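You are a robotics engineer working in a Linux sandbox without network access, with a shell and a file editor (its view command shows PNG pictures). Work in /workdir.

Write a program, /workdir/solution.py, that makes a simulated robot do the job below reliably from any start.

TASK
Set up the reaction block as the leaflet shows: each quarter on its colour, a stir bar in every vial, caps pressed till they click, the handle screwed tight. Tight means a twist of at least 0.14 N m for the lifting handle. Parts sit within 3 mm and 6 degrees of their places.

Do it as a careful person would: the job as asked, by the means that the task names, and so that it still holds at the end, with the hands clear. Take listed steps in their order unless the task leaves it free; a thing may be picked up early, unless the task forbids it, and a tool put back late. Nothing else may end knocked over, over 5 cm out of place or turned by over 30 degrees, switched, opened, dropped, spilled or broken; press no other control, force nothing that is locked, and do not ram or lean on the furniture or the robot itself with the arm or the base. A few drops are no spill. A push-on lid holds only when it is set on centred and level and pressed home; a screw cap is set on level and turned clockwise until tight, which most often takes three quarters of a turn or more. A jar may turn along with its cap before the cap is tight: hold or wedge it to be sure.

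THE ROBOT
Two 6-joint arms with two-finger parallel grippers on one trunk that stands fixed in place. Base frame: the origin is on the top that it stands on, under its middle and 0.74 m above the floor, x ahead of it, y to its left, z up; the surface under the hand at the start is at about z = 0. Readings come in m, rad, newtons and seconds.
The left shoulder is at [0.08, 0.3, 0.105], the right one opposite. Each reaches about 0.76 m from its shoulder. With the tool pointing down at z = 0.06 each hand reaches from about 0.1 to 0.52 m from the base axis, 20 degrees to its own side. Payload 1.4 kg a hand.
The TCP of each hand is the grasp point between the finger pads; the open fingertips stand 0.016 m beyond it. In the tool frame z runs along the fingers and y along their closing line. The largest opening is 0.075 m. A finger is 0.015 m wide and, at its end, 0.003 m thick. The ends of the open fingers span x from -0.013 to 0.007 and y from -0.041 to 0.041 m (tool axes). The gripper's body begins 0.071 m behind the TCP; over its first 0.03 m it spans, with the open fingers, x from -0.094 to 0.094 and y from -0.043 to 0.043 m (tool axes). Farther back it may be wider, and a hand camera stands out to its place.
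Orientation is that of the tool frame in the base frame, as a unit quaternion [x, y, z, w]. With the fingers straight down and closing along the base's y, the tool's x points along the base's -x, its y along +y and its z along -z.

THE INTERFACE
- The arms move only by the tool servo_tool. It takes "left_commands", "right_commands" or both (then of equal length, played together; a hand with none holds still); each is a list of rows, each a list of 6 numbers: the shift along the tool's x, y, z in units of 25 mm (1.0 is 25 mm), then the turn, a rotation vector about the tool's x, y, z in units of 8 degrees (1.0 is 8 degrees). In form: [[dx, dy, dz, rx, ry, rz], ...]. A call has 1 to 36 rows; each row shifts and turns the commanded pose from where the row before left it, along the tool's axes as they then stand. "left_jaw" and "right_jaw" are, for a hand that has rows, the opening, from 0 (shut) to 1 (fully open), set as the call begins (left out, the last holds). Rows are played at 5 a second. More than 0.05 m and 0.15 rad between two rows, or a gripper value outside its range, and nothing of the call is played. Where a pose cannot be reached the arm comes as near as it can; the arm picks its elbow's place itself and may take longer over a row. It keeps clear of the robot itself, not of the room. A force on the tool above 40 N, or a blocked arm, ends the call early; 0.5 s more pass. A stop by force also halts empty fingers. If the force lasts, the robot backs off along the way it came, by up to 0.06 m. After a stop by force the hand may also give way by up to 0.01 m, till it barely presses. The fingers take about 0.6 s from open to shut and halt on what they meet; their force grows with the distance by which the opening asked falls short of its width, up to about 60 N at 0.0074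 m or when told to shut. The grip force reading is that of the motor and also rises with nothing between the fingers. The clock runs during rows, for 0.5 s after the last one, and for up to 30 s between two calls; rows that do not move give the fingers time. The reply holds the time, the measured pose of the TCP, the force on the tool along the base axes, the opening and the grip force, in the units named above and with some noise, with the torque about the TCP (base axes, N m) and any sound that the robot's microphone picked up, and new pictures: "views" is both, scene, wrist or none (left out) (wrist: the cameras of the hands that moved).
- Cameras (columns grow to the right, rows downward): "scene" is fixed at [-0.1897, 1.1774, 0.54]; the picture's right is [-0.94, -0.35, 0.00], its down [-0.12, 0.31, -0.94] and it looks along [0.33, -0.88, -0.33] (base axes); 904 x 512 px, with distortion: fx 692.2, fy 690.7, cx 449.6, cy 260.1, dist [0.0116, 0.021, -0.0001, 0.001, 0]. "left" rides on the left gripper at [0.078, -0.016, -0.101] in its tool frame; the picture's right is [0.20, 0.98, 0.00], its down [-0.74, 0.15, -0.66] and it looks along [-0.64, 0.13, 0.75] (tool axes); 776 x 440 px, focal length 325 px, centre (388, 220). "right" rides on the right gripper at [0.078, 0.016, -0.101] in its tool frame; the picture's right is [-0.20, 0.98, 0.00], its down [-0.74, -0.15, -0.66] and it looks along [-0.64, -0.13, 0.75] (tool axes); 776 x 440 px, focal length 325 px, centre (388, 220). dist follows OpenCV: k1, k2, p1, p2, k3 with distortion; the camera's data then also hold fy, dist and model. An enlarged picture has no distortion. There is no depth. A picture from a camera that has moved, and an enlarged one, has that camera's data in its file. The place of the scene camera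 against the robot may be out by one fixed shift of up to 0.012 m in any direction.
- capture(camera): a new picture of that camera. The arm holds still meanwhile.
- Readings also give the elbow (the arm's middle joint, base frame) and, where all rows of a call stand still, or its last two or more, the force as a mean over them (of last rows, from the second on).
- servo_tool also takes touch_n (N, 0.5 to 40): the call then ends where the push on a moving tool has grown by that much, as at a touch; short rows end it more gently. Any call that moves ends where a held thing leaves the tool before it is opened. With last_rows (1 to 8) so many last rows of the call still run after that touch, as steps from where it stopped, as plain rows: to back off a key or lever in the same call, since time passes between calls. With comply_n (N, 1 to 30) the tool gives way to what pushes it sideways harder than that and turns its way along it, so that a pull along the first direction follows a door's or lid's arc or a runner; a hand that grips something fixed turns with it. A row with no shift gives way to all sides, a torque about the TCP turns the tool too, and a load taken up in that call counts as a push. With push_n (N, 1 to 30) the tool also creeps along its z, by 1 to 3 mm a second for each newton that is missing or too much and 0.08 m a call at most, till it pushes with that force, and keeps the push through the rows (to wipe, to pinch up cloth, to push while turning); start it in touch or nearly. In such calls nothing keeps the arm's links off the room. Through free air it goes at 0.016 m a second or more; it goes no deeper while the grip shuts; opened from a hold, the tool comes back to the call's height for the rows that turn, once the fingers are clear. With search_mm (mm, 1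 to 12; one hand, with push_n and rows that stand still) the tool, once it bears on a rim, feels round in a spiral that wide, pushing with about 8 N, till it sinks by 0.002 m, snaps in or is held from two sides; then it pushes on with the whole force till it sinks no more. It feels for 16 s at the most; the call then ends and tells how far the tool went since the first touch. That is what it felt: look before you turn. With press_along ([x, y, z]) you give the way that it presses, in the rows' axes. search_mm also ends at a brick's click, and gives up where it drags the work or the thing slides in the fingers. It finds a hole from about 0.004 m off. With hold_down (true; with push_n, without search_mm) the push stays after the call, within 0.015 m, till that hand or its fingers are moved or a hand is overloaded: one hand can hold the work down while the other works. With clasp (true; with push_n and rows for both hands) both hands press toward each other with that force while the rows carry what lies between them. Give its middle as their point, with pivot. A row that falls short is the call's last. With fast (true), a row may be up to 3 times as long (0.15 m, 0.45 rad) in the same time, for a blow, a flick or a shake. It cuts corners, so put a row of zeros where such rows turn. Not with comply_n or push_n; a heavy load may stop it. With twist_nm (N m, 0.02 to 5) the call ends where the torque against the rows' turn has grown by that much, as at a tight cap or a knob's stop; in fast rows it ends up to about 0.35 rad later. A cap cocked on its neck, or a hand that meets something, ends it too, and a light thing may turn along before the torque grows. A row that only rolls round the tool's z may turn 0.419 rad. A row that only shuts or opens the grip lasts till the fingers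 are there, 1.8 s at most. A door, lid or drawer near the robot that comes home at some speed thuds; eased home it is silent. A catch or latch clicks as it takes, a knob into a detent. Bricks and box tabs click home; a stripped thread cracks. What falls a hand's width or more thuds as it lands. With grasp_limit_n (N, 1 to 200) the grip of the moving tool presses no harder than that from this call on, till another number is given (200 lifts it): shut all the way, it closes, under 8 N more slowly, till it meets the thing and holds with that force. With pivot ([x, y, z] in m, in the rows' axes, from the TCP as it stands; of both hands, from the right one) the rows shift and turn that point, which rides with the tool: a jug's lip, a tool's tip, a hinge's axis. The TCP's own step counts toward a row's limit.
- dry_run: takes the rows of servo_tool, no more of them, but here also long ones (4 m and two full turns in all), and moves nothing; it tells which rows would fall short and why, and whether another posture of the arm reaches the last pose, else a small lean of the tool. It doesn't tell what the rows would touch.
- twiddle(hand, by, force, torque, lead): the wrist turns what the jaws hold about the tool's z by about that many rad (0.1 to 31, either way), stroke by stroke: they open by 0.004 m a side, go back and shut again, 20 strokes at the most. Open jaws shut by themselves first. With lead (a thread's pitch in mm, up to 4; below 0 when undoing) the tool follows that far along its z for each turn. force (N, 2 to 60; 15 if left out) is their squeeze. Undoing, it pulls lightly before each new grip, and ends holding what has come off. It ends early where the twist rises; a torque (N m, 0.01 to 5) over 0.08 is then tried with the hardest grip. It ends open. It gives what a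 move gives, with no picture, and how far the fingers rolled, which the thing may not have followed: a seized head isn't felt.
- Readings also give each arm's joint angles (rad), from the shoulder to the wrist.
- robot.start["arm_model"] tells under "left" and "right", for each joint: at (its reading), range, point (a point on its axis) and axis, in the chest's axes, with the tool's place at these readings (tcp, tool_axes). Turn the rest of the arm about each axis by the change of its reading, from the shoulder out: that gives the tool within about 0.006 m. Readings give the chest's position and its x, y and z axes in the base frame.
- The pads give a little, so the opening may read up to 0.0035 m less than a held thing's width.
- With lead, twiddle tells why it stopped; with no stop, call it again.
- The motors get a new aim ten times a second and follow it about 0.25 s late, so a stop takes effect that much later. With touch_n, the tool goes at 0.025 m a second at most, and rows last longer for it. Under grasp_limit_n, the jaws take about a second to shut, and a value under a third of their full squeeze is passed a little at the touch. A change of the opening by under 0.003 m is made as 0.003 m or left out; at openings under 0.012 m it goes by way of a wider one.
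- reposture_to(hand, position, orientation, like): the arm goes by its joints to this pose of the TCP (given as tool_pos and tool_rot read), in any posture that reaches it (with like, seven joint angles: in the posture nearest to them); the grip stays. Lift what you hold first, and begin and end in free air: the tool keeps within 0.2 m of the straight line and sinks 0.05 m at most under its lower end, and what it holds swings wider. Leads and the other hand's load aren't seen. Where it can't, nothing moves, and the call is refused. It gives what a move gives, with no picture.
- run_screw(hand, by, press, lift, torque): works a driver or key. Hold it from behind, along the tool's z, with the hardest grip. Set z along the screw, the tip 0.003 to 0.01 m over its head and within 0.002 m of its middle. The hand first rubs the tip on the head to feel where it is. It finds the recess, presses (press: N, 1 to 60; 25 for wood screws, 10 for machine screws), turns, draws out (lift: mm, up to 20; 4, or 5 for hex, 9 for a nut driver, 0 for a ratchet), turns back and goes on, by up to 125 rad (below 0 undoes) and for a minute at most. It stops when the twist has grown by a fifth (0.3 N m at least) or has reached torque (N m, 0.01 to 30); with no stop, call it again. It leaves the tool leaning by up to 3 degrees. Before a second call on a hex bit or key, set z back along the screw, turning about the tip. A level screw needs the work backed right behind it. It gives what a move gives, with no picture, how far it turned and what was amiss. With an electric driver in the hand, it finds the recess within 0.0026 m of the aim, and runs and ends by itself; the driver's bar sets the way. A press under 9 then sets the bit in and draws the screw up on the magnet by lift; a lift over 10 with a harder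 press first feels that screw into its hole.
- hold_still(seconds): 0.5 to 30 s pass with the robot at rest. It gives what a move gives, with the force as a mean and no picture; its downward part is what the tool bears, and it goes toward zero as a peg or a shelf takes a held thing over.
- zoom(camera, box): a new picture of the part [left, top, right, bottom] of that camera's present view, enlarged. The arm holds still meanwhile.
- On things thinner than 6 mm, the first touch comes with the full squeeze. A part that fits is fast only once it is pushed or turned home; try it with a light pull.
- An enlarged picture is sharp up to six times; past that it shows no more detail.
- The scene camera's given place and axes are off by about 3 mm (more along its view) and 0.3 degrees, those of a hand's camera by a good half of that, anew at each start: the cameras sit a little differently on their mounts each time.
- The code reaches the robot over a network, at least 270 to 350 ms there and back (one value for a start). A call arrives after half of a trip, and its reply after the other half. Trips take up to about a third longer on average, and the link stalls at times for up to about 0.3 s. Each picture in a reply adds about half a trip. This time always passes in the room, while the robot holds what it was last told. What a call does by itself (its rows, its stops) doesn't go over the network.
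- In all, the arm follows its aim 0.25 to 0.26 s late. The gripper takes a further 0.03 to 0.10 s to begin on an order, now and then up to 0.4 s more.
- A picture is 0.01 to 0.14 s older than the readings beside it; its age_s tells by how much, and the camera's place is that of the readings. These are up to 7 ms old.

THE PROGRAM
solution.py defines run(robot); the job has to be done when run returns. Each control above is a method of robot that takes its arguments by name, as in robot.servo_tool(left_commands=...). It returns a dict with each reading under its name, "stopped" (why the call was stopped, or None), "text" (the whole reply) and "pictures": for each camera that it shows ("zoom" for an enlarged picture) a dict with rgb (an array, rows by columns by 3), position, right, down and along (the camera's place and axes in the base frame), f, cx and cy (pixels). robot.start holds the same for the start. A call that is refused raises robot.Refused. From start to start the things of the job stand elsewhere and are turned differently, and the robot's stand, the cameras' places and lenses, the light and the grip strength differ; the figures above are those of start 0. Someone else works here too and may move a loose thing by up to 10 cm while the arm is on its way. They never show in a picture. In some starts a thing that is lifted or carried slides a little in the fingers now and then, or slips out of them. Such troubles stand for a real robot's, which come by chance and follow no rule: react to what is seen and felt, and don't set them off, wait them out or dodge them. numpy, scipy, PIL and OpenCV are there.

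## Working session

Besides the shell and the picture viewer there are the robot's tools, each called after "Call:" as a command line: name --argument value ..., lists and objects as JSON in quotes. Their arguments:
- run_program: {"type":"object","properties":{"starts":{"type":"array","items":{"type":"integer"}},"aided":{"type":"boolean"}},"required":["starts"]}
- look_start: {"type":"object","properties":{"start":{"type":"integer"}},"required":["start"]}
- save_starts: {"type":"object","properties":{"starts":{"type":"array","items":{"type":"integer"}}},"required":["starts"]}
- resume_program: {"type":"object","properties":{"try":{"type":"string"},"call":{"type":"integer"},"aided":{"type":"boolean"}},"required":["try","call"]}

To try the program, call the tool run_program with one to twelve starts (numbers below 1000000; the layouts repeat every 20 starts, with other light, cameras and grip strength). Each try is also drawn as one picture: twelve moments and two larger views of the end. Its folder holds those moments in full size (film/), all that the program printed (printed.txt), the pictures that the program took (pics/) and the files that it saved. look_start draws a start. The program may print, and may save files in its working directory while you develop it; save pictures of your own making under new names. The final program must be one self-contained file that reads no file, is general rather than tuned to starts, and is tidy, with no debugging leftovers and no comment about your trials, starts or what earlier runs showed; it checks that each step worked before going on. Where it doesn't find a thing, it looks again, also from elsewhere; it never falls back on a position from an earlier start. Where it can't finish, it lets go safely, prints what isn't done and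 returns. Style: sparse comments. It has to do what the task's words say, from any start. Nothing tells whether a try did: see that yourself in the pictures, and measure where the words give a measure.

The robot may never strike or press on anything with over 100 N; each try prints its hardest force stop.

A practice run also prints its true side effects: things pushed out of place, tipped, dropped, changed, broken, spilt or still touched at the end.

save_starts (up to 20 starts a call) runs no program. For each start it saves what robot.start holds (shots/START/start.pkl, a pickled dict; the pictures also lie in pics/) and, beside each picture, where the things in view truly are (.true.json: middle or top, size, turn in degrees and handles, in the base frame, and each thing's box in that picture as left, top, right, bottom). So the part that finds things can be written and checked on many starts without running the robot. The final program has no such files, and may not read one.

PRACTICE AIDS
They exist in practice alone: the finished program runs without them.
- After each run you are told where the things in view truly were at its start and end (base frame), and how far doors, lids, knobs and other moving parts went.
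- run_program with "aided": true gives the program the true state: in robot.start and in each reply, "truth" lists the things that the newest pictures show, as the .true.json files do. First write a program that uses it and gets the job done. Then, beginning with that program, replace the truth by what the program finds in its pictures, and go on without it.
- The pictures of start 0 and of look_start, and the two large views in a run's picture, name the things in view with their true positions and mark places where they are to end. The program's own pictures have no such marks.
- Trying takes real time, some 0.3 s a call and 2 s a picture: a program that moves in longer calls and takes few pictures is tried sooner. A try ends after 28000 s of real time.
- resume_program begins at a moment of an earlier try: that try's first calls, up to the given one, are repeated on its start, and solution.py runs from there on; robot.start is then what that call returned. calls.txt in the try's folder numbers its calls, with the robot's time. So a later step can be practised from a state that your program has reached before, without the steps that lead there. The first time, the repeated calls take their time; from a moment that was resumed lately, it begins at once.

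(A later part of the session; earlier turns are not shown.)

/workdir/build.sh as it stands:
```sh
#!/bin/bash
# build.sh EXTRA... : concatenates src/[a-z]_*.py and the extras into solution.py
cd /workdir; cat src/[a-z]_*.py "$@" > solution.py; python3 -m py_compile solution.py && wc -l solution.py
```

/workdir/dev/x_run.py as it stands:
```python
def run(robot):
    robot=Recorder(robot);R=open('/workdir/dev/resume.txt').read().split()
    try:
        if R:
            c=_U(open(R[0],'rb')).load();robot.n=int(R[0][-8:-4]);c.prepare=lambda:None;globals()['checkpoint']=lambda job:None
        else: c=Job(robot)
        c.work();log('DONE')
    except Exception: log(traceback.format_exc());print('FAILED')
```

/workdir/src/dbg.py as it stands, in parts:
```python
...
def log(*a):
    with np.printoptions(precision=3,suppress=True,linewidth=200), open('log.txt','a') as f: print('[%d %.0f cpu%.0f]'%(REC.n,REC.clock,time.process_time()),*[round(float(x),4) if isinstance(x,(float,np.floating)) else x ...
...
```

```bash
cd /workdir
ls runs/011_start7 | head; sed -n 11,120p runs/011_start7/log.txt | cut -c1-210
```

```text
calls.txt
film
film.png
log.txt
pics
printed.txt
rec.pkl
shot
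solution.py
state
[53 124 cpu21] Stirrer [342.118 107.954  57.158] 0.4031
[53 124 cpu21] Leaflet [535.719 106.    140.   ] 0.0
[53 124 cpu21] Ring [486.87  455.651  18.615] 0.5715
[53 124 cpu21] Quarter [274.011 498.53   22.859] 0.731
[53 124 cpu21] Quarter [302.197 287.516  21.911] 0.2053
[53 124 cpu21] Quarter [271.307 389.053  22.008] 0.2666
[53 124 cpu21] Quarter [469.178 281.876  20.381] 0.4307
[53 124 cpu21] Handle [358.422 484.43   41.098] 0.7188
[53 124 cpu21] Cap [378.148 -31.784   6.559] 0.3104
[53 124 cpu21] Cap [ 332.858 -292.496    6.664] 0.3854
[53 124 cpu21] Cap [ 266.141 -323.035    0.995] 0.8326
[53 124 cpu21] Cap [ 479.39  -181.798    6.034] 1.3065
[53 124 cpu21] Probe [381.622 248.169  53.265] 1.7317
[53 124 cpu21] Vial [ 353.679 -165.611   37.655] 0.4668
[53 124 cpu21] Vial [ 435.861 -332.29    30.125] 0.546
[53 124 cpu21] Vial [ 396.767 -143.943   39.731] 0.2516
[53 124 cpu21] Vial [448.158 -48.218  33.456] 3.573
[53 124 cpu21] Bar [ 275.403 -112.725   16.032] 0.8312
[53 124 cpu21] Bar [ 270.831 -252.765   15.577] 0.3929
[53 124 cpu21] Bar [ 272.907 -182.929   15.961] 0.9088
[53 124 cpu21] Bar [277.724 -42.835  16.56 ] 0.1735
[53 124 cpu22] PLAN Ring white 0.6637 left [486.87  455.651  18.615] tilt 15.0  [342.165 107.941  64.158]
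[56 150 cpu22] inspect Ring 0.9735 110 [ 0.319 -0.258 -1.677  0.305  3.357 -0.001]
[58 152 cpu22] inspect Ring 0.9789 206 [ 0.24   0.012 -0.361 -0.222  0.38  -0.001]
[62 158 cpu22] at grasp [0.446 0.014 1.752] [0.432 0.041 1.758] [ 0.7   0.6   0.8   0.01  0.03 -0.02]
[63 160 cpu22] gap 0.0078 0.0092
[69 171 cpu22] register 0.7767 172 part 0.9241 78 [  1.34   -0.062   2.946  -5.858 -66.045  18.082] cam [-0.329  1.564  0.386  1.709 -5.14   0.864]
[69 171 cpu22] line up 0 [-0.828  3.254 -4.847] [0.463 3.687 0.6  ]
[73 176 cpu23] register 0.7608 171 part 0.9329 79 [ 0.011  0.016  0.052 -1.61  -0.223  0.367] cam [-0.606  0.212 -0.554  1.826  2.757  0.195]
[73 176 cpu23] line up 1 [ 0.102  0.939 -1.264] [-0.419  0.04  -0.241]
[77 181 cpu23] sink 0.01 0 [-0.737  1.407  0.483] [ 2.2  -0.7   0.5   0.17  0.05 -0.04]
[78 182 cpu23] sink 0.005 0 [-0.884 -0.014  1.282] [ 0.7   1.2  -0.5   0.15  0.06 -0.06]
[82 187 cpu23] register 0.8099 156 part 0.9559 65 [ 0.498  0.846  0.551 -1.634 -5.611 -0.014] cam [ 0.982 -0.957  0.681 -2.489 -2.257 -0.433]
[82 187 cpu23] verify [-1.018  0.464  0.544] [ 0.072 79.887] 0.9559
[82 187 cpu23] PLAN Quarter red 1.1471 left [469.178 281.876  20.381] tilt 22.5  [363.512  77.68   69.955]
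[84 190 cpu23] inspect Quarter 0.967 88 [-0.455 -1.134 -0.738 -2.682  1.501  2.917]
[86 193 cpu23] inspect Quarter 0.922 202 [ 0.035  0.221 -0.199 -0.57  -0.828 -0.093]
[91 201 cpu23] at grasp [-0.02  -0.307  1.327] [-0.02  -0.307  1.327] [ 0.5   0.3   1.3  -0.05  0.08 -0.03]
[92 202 cpu23] gap 0.0118 0.0127
[95 210 cpu24] register 0.8581 191 part 0.8189 72 [-0.63   0.209 -0.517 16.012 -6.137  5.513] cam [ 0.363  1.6   -0.294  1.858  0.77   4.034]
[100 217 cpu24] register 0.7924 159 part 0.8097 73 [ 0.015 -0.132  0.02   7.256  4.661 -0.6  ] cam [ 0.734 -0.474  0.847 -1.357 -3.428 -0.659]
[100 217 cpu24] line up 0 [-0.668 -0.634 -0.228] [-0.435 -0.434  0.215]
[103 221 cpu24] register 0.8253 163 part 0.8468 65 [-0.047 -0.042  0.082  1.411 -1.926  1.473] cam [-1.191 -0.023 -0.675  0.762  0.185 -1.47 ]
[103 221 cpu24] line up 1 [-1.252 -0.17  -1.198] [0.039 0.086 0.186]
[107 225 cpu24] register 0.8339 159 part 0.882 63 [ 0.079 -0.097 -0.133  2.048  1.694  2.098] cam [ 0.492  0.281 -0.181  0.553  1.154  3.616]
[107 225 cpu24] line up 2 [0.637 0.706 1.962] [-0.092  0.245  0.103]
[111 230 cpu24] sink 0.004 0 [1.171 0.095 1.365] [ 1.    0.9  -0.1   0.06  0.11  0.03]
[112 232 cpu24] sink -0.002 0 [-0.127 -0.371  2.752] [ 1.7  -0.3   2.9   0.11  0.07  0.  ]
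[116 236 cpu24] register 0.8064 119 part 0.8943 85 [ 0.153  0.192 -0.136  3.11   7.631  8.449] cam [ 1.05  -0.495  1.7   -4.038 -4.169 -1.433]
[116 236 cpu24] verify [ 0.131  0.01  -0.135] [0.316 0.347] 0.8943
[116 236 cpu24] PLAN Quarter green 1.265 left [302.197 287.516  21.911] tilt 15.0  [320.899 138.178  70.36 ]
[118 243 cpu25] inspect Quarter 0.6971 79 [ 0.066  0.218 -0.544  6.213 11.531  4.105]
[120 246 cpu25] inspect Quarter 0.7926 157 [ 0.802  0.167  0.611  1.505 -5.744  2.518]
[124 252 cpu25] at grasp [ 0.901 -0.457  0.339] [ 0.901 -0.457  0.339] [ 0.8   0.    1.   -0.03  0.04 -0.03]
[125 254 cpu25] gap 0.0118 0.0129
[128 264 cpu25] register 0.7475 170 part 0.6936 56 [ -0.521  -0.788   0.316  -5.084   4.668 -14.837] cam [-0.241 -0.972  0.393 -0.825 -1.72  -2.745]
[133 270 cpu25] register 0.8434 187 part 0.6596 56 [ 0.019 -0.096  0.038  1.602 -1.818  7.295] cam [ 1.247  1.401  0.956 -0.862  0.687  0.647]
[133 270 cpu25] line up 0 [1.985 0.489 1.637] [0.248 0.138 0.585]
[137 274 cpu26] register 0.8544 166 part 0.7073 56 [-0.039 -0.08   0.118  3.721 -0.078 -0.32 ] cam [-0.661  0.581 -0.796  3.075  1.692 -0.237]
[137 274 cpu26] line up 1 [-0.923  0.765 -1.272] [-0.272 -0.337 -0.263]
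[140 277 cpu26] register 0.868 172 part 0.6206 57 [ 0.105 -0.048 -0.083 -0.313  0.93   3.47 ] cam [-0.103  0.006 -0.201 -1.282 -0.729  0.4  ]
[140 277 cpu26] line up 2 [-0.01   0.216 -0.36 ] [0.015 0.143 0.269]
[141 279 cpu26] sink 0.004 0 [-1.     0.99  -0.449] [ 0.6  -0.9   0.5   0.04  0.04 -0.03]
[142 280 cpu26] sink -0.002 0 [-0.276 -0.047  2.027] [ 6.5  -1.5   2.7   0.09  0.14  0.04]
[146 285 cpu26] register 0.8705 243 part 0.8488 68 [ 0.422 -0.466 -0.261  3.901  3.493  4.425] cam [ 0.625 -0.606  0.986 -2.116 -1.771 -0.725]
[146 285 cpu26] verify [ 0.258  0.106 -0.263] [0.594 0.44 ] 0.8488
[146 285 cpu26] PLAN Quarter yellow 1.3939 left [274.011 498.53   22.859] tilt 15.0  [372.454 129.236  69.994]
[148 292 cpu26] inspect Quarter 0.9128 59 [ 0.778  0.118  0.704 -5.476  1.298  0.903]
[150 296 cpu26] inspect Quarter 0.9372 142 [ 0.064  0.438  0.405  3.12   0.023 -3.587]
[155 303 cpu26] at grasp [ 0.131 -0.104 -0.5  ] [ 0.131 -0.104 -0.5  ] [ 0.8   0.    2.4  -0.02  0.03  0.05]
[156 304 cpu26] gap 0.0113 0.0129
[162 316 cpu27] register 0.8343 207 part 0.92 66 [-0.377 -0.587 -0.705  1.412  0.881 -0.746] cam [ 0.688  1.672  1.42   3.715 -2.567  0.498]
[162 316 cpu27] line up 0 [0.67  1.868 2.706] [-0.345  0.31   0.036]
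[166 321 cpu27] register 0.8333 224 part 0.8244 53 [ 0.179 -0.15   0.01   3.456  3.429 -5.46 ] cam [-0.219 -0.152 -0.06  -0.69  -1.152 -2.675]
[166 321 cpu27] line up 1 [-3.136  1.644 -3.397] [-0.359 -0.799 -0.311]
[169 324 cpu27] register 0.8086 213 part 0.8128 56 [-0.1    0.035  0.034 -1.213 -1.703  1.971] cam [-0.056 -0.494 -0.155 -0.77   0.401 -0.75 ]
[169 324 cpu27] line up 2 [ 0.205 -0.586  0.013] [0.149 0.166 0.326]
[173 330 cpu27] sink 0.004 0 [-1.963  0.986  3.428] [ 4.   -1.4   2.9  -0.06  0.16 -0.04]
[174 331 cpu27] sink 0.001 0 [-1.01   0.977  5.664] [ 2.5  -0.1   4.4  -0.07  0.2  -0.03]
[175 334 cpu27] sink 0.001 0.002 [-1.415 -0.438  5.3  ] [ 5.1  -1.2   4.9   0.04  0.22 -0.04]
[176 337 cpu27] sink 0.001 0.004 [ 1.046 -2.082  0.47 ] [-3.9   3.2  -4.3   0.05 -0.04 -0.02]
[180 341 cpu27] register 0.8255 217 part 0.9296 66 [-0.486  1.246 -0.31  -4.198  7.596 -1.917] cam [ 1.163  0.894  0.304 -2.374 -3.862  1.777]
[180 341 cpu27] verify [ 0.337 -0.824 -0.304] [ 0.77  -0.146] 0.9296
[180 341 cpu27] PLAN Quarter blue 1.18 left [271.307 389.053  22.008] tilt 15.0  [311.957  86.622  70.321]
[182 345 cpu27] inspect Quarter 0.7239 88 [ 0.863 -0.24   1.589  5.528  3.576 -4.397]
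[185 350 cpu28] at grasp [-0.563 -1.226 -0.242] [ 2.559 -0.853  0.955] [-3.8  -0.6  -2.1  -0.03 -0.03 -0.1 ]
[186 352 cpu28] gap 0.0112 0.0129
[189 358 cpu28] register 0.8379 254 part 0.7634 66 [ -2.277   0.044   2.104  92.397 -36.308 170.954] cam [-0.143 -0.586 -0.388  2.841 -0.122 -6.454]
[194 364 cpu28] register 0.8499 273 part 0.7794 65 [-0.    -0.182 -0.068  3.65  -1.692 -2.02 ] cam [-0.059  1.457  0.792 -3.502 -0.418  0.302]
[194 364 cpu28] line up 0 [-0.675  0.731  0.582] [ 0.504 -0.15  -0.143]
[198 369 cpu28] register 0.8129 255 part 0.7886 65 [ 0.287 -0.015 -0.198 -1.631  3.155  2.369] cam [ 0.559  0.08   0.024 -1.37   0.399  2.602]
[198 369 cpu28] line up 1 [ 0.302 -0.088 -0.132] [-0.124 -0.128  0.15 ]
[199 371 cpu28] sink 0.004 0 [0.583 0.502 2.024] [ 3.9  -3.2   3.5   0.08  0.08  0.  ]
[200 372 cpu28] sink 0.001 0 [0.165 0.455 4.914] [ 2.7  -2.8   4.2   0.19  0.12  0.07]
[201 375 cpu28] sink 0.001 0.002 [-0.304  0.192  4.551] [-2.3   3.8  -0.7   0.01 -0.03 -0.04]
[202 378 cpu28] sink 0.001 0.004 [ 0.116 -1.103  4.522] [-3.6   4.8  -0.6   0.02 -0.06 -0.04]
[206 382 cpu29] register 0.8189 297 part 0.776 87 [ -0.37    2.919   3.724 107.983 -11.821  10.399] cam [-0.159 -0.418 -0.078 -0.008  0.1   -2.666]
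[206 382 cpu29] verify [-1.346 -1.395  3.722] [5.915 0.183] 0.776
[206 382 cpu29] PLAN Handle black 0.2942 left [358.422 484.43   41.098] tilt 22.5  [342.435 107.863 104.157]
[208 388 cpu29] inspect Handle 0.7465 79 [  1.288  -1.238   2.455  12.581 -18.687   0.02 ]
[210 390 cpu29] inspect Handle 0.7708 168 [-0.251  0.38  -0.334 -3.925  6.272  0.002]
[212 394 cpu29] at grasp [0.079 0.415 0.073] [0.079 0.415 0.073] [-1.   -0.5   2.   -0.07  0.01 -0.03]
[213 396 cpu29] gap 0.0272 0.0265
[219 406 cpu30] register 0.8045 251 part 0.5571 69 [ 0.252 -0.01  -1.062  2.173 16.135 -0.888] cam [ 0.003  0.038  0.817  4.582  1.736 -3.104]
[219 406 cpu30] line up 0 [-0.517  0.507  1.533] [-0.124 -0.828  0.127]
[223 411 cpu30] register 0.8352 249 part 0.4981 71 [-0.016 -0.066  0.113  0.151  0.588 -0.13 ] cam [-0.089  0.574 -0.569  1.651  1.193  1.822]
[223 411 cpu30] line up 1 [-0.386 -0.495 -1.413] [ 0.154 -0.033 -0.105]
[227 416 cpu30] sink 0.005 0 [-0.151  0.421 -0.316] [ 3.6  -2.5   1.8   0.1   0.05 -0.03]
[228 418 cpu30] strokes [   0. -105.] [343.296 107.446 108.262]
[229 422 cpu30] stroke 0 [ 1.568 -1.301  4.249] 0.3652 [ 2.8  -2.4   2.3  -0.05  0.1   0.12] 0.027 None 
```

```bash
cd /workdir && ls -l --time-style=full-iso runs/011_start*/log.txt runs/011_start0/solution.py | awk '{print $7,$9}'; sed -n '121,$p' runs/011_start7/log.txt | grep -v "register\|inspect" | cut -c1-150 | awk 'NR<16 || (NR>40 && NR<75)'; tail -5 runs/011_start7/log.txt | cut -c1-200
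```

```text
01:30:11.275851077 runs/011_start0/log.txt
00:45:05.424821044 runs/011_start0/solution.py
01:00:46.651766717 runs/011_start2/log.txt
01:12:45.315801074 runs/011_start7/log.txt
[230 425 cpu30] stroke 0 [ 0.011 -1.125  3.664] 0.2345 [-6.2   1.4  -4.4  -0.06 -0.14  0.1 ] 0.027 None 
[231 428 cpu30] stroke 0 [-0.297 -0.636  3.348] 0.1597 [-4.8   0.3  -4.   -0.02 -0.11  0.1 ] 0.027 None 
[239 445 cpu30] stroke 1 [ 0.984 -1.356  4.632] 0.9943 [ 2.2  -2.1   3.4   0.04  0.06  0.08] 0.0272 None 
[240 449 cpu30] stroke 1 [-0.295 -1.227  3.701] 0.9038 [-3.5   1.1   0.9  -0.03 -0.1   0.09] 0.0272 None 
[241 452 cpu30] stroke 1 [-1.004 -0.485  3.645] 0.6322 [-5.9   0.1   0.1  -0.02 -0.02  0.11] 0.0272 None 
[247 466 cpu30] stroke 2 [ 0.489 -0.253  6.899] 0.568 [ 0.7  -3.2   1.   -0.04  0.12  0.11] 0.0272 None 
[248 469 cpu30] stroke 2 [-0.53  -0.256  6.349] 0.733 [-2.6   0.8   1.1  -0.08  0.02  0.14] 0.0272 None 
[249 472 cpu30] stroke 2 [-0.631  0.085  5.74 ] 0.7468 [-4.3   1.2  -0.1  -0.02 -0.17  0.09] 0.0272 None 
[257 488 cpu30] stroke 3 [ 2.805 -1.682  8.049] 0.4627 [ 3.2  -3.1   3.6   0.02  0.06  0.12] 0.027 None 
[258 491 cpu30] stroke 3 [ 1.464 -1.83   7.881] 0.5342 [-4.    0.9   0.5  -0.05  0.03  0.08] 0.027 None 
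[259 494 cpu30] stroke 3 [-0.391 -1.549  7.533] 0.4312 [-4.1  -0.2  -0.4   0.09  0.02  0.05] 0.027 None 
[264 507 cpu30] stroke 4 [ 0.842 -0.053  7.608] 0.5325 [ 2.5  -2.3   2.9   0.04  0.02  0.08] 0.0272 None 
[265 511 cpu30] stroke 4 [-0.509 -0.145  7.514] 0.3671 [-3.4   0.4  -0.3  -0.04 -0.03  0.14] 0.0272 None 
[266 514 cpu30] stroke 4 [-0.794 -0.323  6.914] 0.4023 [-4.5   0.7  -0.7   0.   -0.06  0.05] 0.0272 None 
[274 531 cpu30] stroke 5 [ 0.847 -0.245  8.006] 0.4106 [ 2.6  -2.7   1.8   0.08  0.02  0.16] 0.0269 None 
[349 718 cpu31] stroke 13 [-0.404  0.883 -2.565] 1.5788 [-1.9  -0.9   0.2   0.03 -0.08  0.26] 0.0272 None 
[358 732 cpu31] verify [-1.836 -0.642  0.1  ] [ 2.742 14.729] 0.4145
[358 732 cpu37] PLAN Vial label 1.6247 left [448.158 -48.218  33.456] tilt 30.0  [373.132 129.452  75.867]
[368 756 cpu37] at grasp [-0.398  1.225  1.983] [ 0.114 -0.118  1.104] [-6.9   8.5  -2.8  -0.04 -0.07 -0.01]
[369 758 cpu37] gap 0.0258 0.026
[378 778 cpu39] line up 0 [-0.099  0.077  2.969] [-0.336  0.553 -0.013]
[382 782 cpu39] line up 1 [ 1.428 -0.397  2.473] [ 0.373  0.25  -0.175]
[385 785 cpu39] line up 2 [ 0.477 -0.434 -1.633] [-0.233 -0.269  0.146]
[389 791 cpu39] sink 0.02 0 [ 0.462 -0.331 -1.091] [ 3.8   1.4   3.4   0.    0.06 -0.06]
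[390 792 cpu39] sink -0.002 0 [ 1.387 -4.693 11.08 ] [3.7  1.7  8.   0.17 0.11 0.  ]
[391 795 cpu39] sink -0.002 0.002 [ 0.885 -4.621 10.709] [ 6.1   2.    4.4  -0.04  0.11 -0.09]
[392 798 cpu39] sink -0.002 0.004 [ 0.863 -4.968 10.618] [ 0.1   3.5   6.2   0.08 -0.01 -0.01]
[393 800 cpu39] TROUBLE a part did not go in
[398 805 cpu40] line up 0 [1.542 0.889 4.762] [-2.662  0.992 -0.691]
[401 808 cpu40] line up 1 [ 0.568 -0.019 -1.725] [-0.084  0.046 -0.447]
[405 814 cpu40] sink 0.02 0 [2.24  0.932 0.292] [ 1.3  -1.2   1.4   0.09  0.06  0.03]
[406 816 cpu40] sink -0.002 0 [ 1.76  -5.005 13.156] [3.   0.9  8.9  0.2  0.15 0.02]
[407 818 cpu40] sink -0.002 0.002 [ 1.59  -4.985 12.6  ] [ 3.    1.5   4.2  -0.03  0.02 -0.02]
[408 822 cpu40] sink -0.002 0.004 [ 1.764 -5.252 12.923] [3.8  1.2  4.6  0.02 0.04 0.  ]
[409 824 cpu40] TROUBLE a part did not go in
[414 829 cpu40] line up 0 [1.158 0.553 5.198] [-2.798  1.188  0.129]
[418 834 cpu40] line up 1 [ 0.607  0.843 -4.806] [ 0.124 -0.12   0.135]
[422 838 cpu41] line up 2 [ 0.351  0.597 -0.144] [0.413 0.481 0.289]
[426 844 cpu41] sink 0.02 0 [ 0.665  0.254 -0.727] [ 1.4   1.3   3.   -0.02 -0.01 -0.03]
[427 846 cpu41] sink -0.002 0 [ 0.561 -3.947 11.1  ] [ 5.    3.    8.2   0.15  0.04 -0.02]
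[428 848 cpu41] sink -0.002 0.002 [ 0.583 -3.954 10.646] [ 3.9   2.4   4.1   0.02 -0.02 -0.03]
[429 852 cpu41] sink -0.002 0.004 [ 0.191 -3.903 10.49 ] [ 3.8   3.3   5.1   0.01 -0.03 -0.03]
[430 854 cpu41] TROUBLE a part did not go in
[435 859 cpu41] line up 0 [0.109 0.59  0.554] [-1.752 -0.549  0.105]
[439 863 cpu41] line up 1 [0.311 0.544 2.108] [-0.174  0.198  0.165]
[443 869 cpu41] sink 0.02 0 [ 1.428  0.619 -2.32 ] [ 5.8  -0.3   1.5   0.02 -0.04  0.06]
[444 871 cpu41] sink -0.002 0 [ 1.497 -5.359 11.798] [ 4.9   3.8   7.5   0.18  0.08 -0.01]
[445 874 cpu41] sink -0.002 0.002 [ 1.322 -4.844 10.751] [ 3.    2.9   4.6  -0.02  0.   -0.03]
[446 877 cpu41] sink -0.002 0.004 [ 1.938 -4.605 10.809] [ 3.9   4.4   3.4  -0.03 -0.08 -0.07]
    ~~~~~~~~~^^^^^^^^^^^^^^^^^^^^^^^^^^^^^^^^^^^^^^^^^^^^^^^^^^^^^
  File "solution.py", line 1883, in fill
    raise Trouble("a part could not be seated")
<run_path>.Trouble: a part could not be seated
```

```bash
cd /workdir && grep "PLAN\|TROUBLE\|verify\|seek\|lost\|follow\|Error" runs/011_start2/log.txt | cut -c1-170 | head -30; echo;  grep "PLAN\|TROUBLE\|verify\|seek\|lost\|follow\|Error" runs/011_start0/log.txt | cut -c1-170 | head -40
```

```text
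[53 132 cpu22] PLAN Ring white 0.6822 left [443.904 512.929  18.923] tilt 15.0  [324.281 131.648  65.537]
[82 193 cpu23] verify [-1.038  0.176  0.466] [ 0.217 70.101] 0.9565
[82 193 cpu23] PLAN Quarter red 0.3939 left [411.759 322.697  21.125] tilt 7.5  [348.939 103.993  71.211]
[111 233 cpu24] verify [-0.098 -0.386  0.146] [0.331 0.362] 0.9514
[111 233 cpu24] PLAN Quarter green 0.7769 left [263.888 301.325  23.519] tilt 0.0  [299.768 159.29   71.861]
[154 291 cpu26] verify [-0.378 -0.345  0.19 ] [0.784 0.061] 0.7842
[154 291 cpu26] PLAN Quarter blue 1.1711 left [256.227 396.933  24.31 ] tilt 7.5  [296.706 107.054  71.842]
[171 321 cpu27] lost 0.0
[172 321 cpu27] seek []
[174 324 cpu27] seek []
[176 327 cpu27] seek []
[176 327 cpu27] TROUBLE a part slipped out

[53 120 cpu21] PLAN Ring white 0.6736 left [386.704 377.978  20.033] tilt 15.0  [250.827  22.83   67.111]
[94 192 cpu22] verify [-0.684  1.045  0.285] [ 0.146 49.905] 0.95
[94 192 cpu22] PLAN Quarter red 0.6804 left [369.553 203.103  21.788] tilt 15.0  [277.36   -3.055  72.676]
[125 234 cpu23] verify [ 0.301 -1.057 -0.104] [0.113 0.056] 0.9419
[125 234 cpu24] PLAN Quarter green 1.1528 left [195.872 193.394  21.798] tilt 0.0  [224.425  48.647  73.546]
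[154 279 cpu25] verify [ 1.354  0.216 -1.267] [1.036 0.629] 0.718
[154 279 cpu25] PLAN Quarter blue 1.2861 left [246.872 311.304  24.586] tilt 15.0  [225.04   -3.674  73.243]
[196 339 cpu27] verify [-0.545  0.018  0.004] [0.128 0.135] 0.8917
[196 339 cpu29] PLAN Quarter yellow 3.3863 left [191.055 422.834  25.753] tilt 0.0 relay [268. 380.   6.]
[211 371 cpu29] PLAN Quarter yellow 1.165 left [267.481 378.824  25.203] tilt 15.0  [276.744  49.266  72.979]
[240 414 cpu31] verify [-0.654  0.012 -0.223] [ 0.643 -0.121] 0.9403
[240 414 cpu31] PLAN Handle black 0.2443 left [274.899 230.2    42.598] tilt 22.5  [251.263  22.603 107.108]
[391 744 cpu33] verify [ 0.446 -0.076 -0.233] [  1.797 -24.791] 0.5263
[391 744 cpu40] PLAN Vial label 0.7616 left [ 396.145 -126.385   39.101] tilt 37.5  [224.525  49.114  79.807]
[434 819 cpu42] TROUBLE a part did not go in
[455 850 cpu43] TROUBLE a part did not go in
[483 888 cpu44] TROUBLE a part did not go in
[511 925 cpu46] TROUBLE a part did not go in
[539 961 cpu47] TROUBLE a part did not go in
[567 997 cpu49] TROUBLE a part did not go in
[595 1035 cpu50] TROUBLE a part did not go in
[627 1079 cpu52] verify [-3.265  4.289  2.866] [  0.207 -60.128] 0.88
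[627 1079 cpu58] PLAN Vial label 1.0847 right [ 295.962 -428.34    37.212] tilt 22.5  [277.02   -4.413  78.614]
[628 1090 cpu58] TROUBLE the arm fell short
[628 1090 cpu60] PLAN Vial label 1.0847 right [ 295.962 -428.34    37.212] tilt 22.5  [277.02   -4.413  78.614]
[659 1141 cpu62] TROUBLE a part did not go in
[684 1174 cpu63] TROUBLE a part did not go in
[713 1213 cpu65] TROUBLE a part did not go in
[742 1252 cpu67] verify [-0.305  4.906  5.201] [  2.856 -69.91 ] 0.8209
[742 1252 cpu71] PLAN Vial label 0.7734 right [ 205.939 -428.294   37.111] tilt 30.0  [225.348  -3.405  78.382]
[784 1321 cpu74] TROUBLE a part did not go in
[802 1350 cpu75] TROUBLE a part did not go in
[818 1377 cpu76] TROUBLE a part did not go in
[838 1404 cpu77] TROUBLE a part did not go in
[858 1434 cpu78] TROUBLE a part did not go in
[875 1461 cpu79] TROUBLE a part did not go in
[904 1504 cpu81] TROUBLE a part did not go in
[933 1547 cpu82] TROUBLE a part did not go in
```

```bash
cd /workdir && ls && wc -l src/*.py dev/*.py && cat build.sh
```

```text
__pycache__
build.sh
dev
devlib.py
ed.py
layouts.txt
mont.py
old
pics
rec.py
runs
shots
solution.py
src
start0
view
   137 src/a_kin.py
   264 src/b_shapes.py
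    77 src/c_view.py
   146 src/d_fit.py
    36 src/dbg.py
   178 src/e_arm.py
   130 src/f_room.py
   249 src/g_find.py
   149 src/h_cell.py
   200 src/i_plan.py
   364 src/j_job.py
    21 dev/cal1.py
    23 dev/cal2.py
    35 dev/common.py
    18 dev/cover.py
    13 dev/crops.py
    29 dev/data.py
    17 dev/dims.py
    83 dev/dims2.py
    16 dev/dims3.py
    22 dev/find1.py
    15 dev/find2.py
    12 dev/green.py
    62 dev/holder_dims.py
    18 dev/lead.py
    14 dev/lead2.py
    10 dev/level.py
    10 dev/mosaic.py
    25 dev/plan1.py
     7 dev/plan2.py
    13 dev/show1.py
    15 dev/vial1.py
     8 dev/x_run.py
    29 dev/x_settle.py
     7 dev/x_survey.py
  2452 total
#!/bin/bash
# build.sh EXTRA... : concatenates src/[a-z]_*.py and the extras into solution.py
cd /workdir; cat src/[a-z]_*.py "$@" > solution.py; python3 -m py_compile solution.py && wc -l solution.py
```

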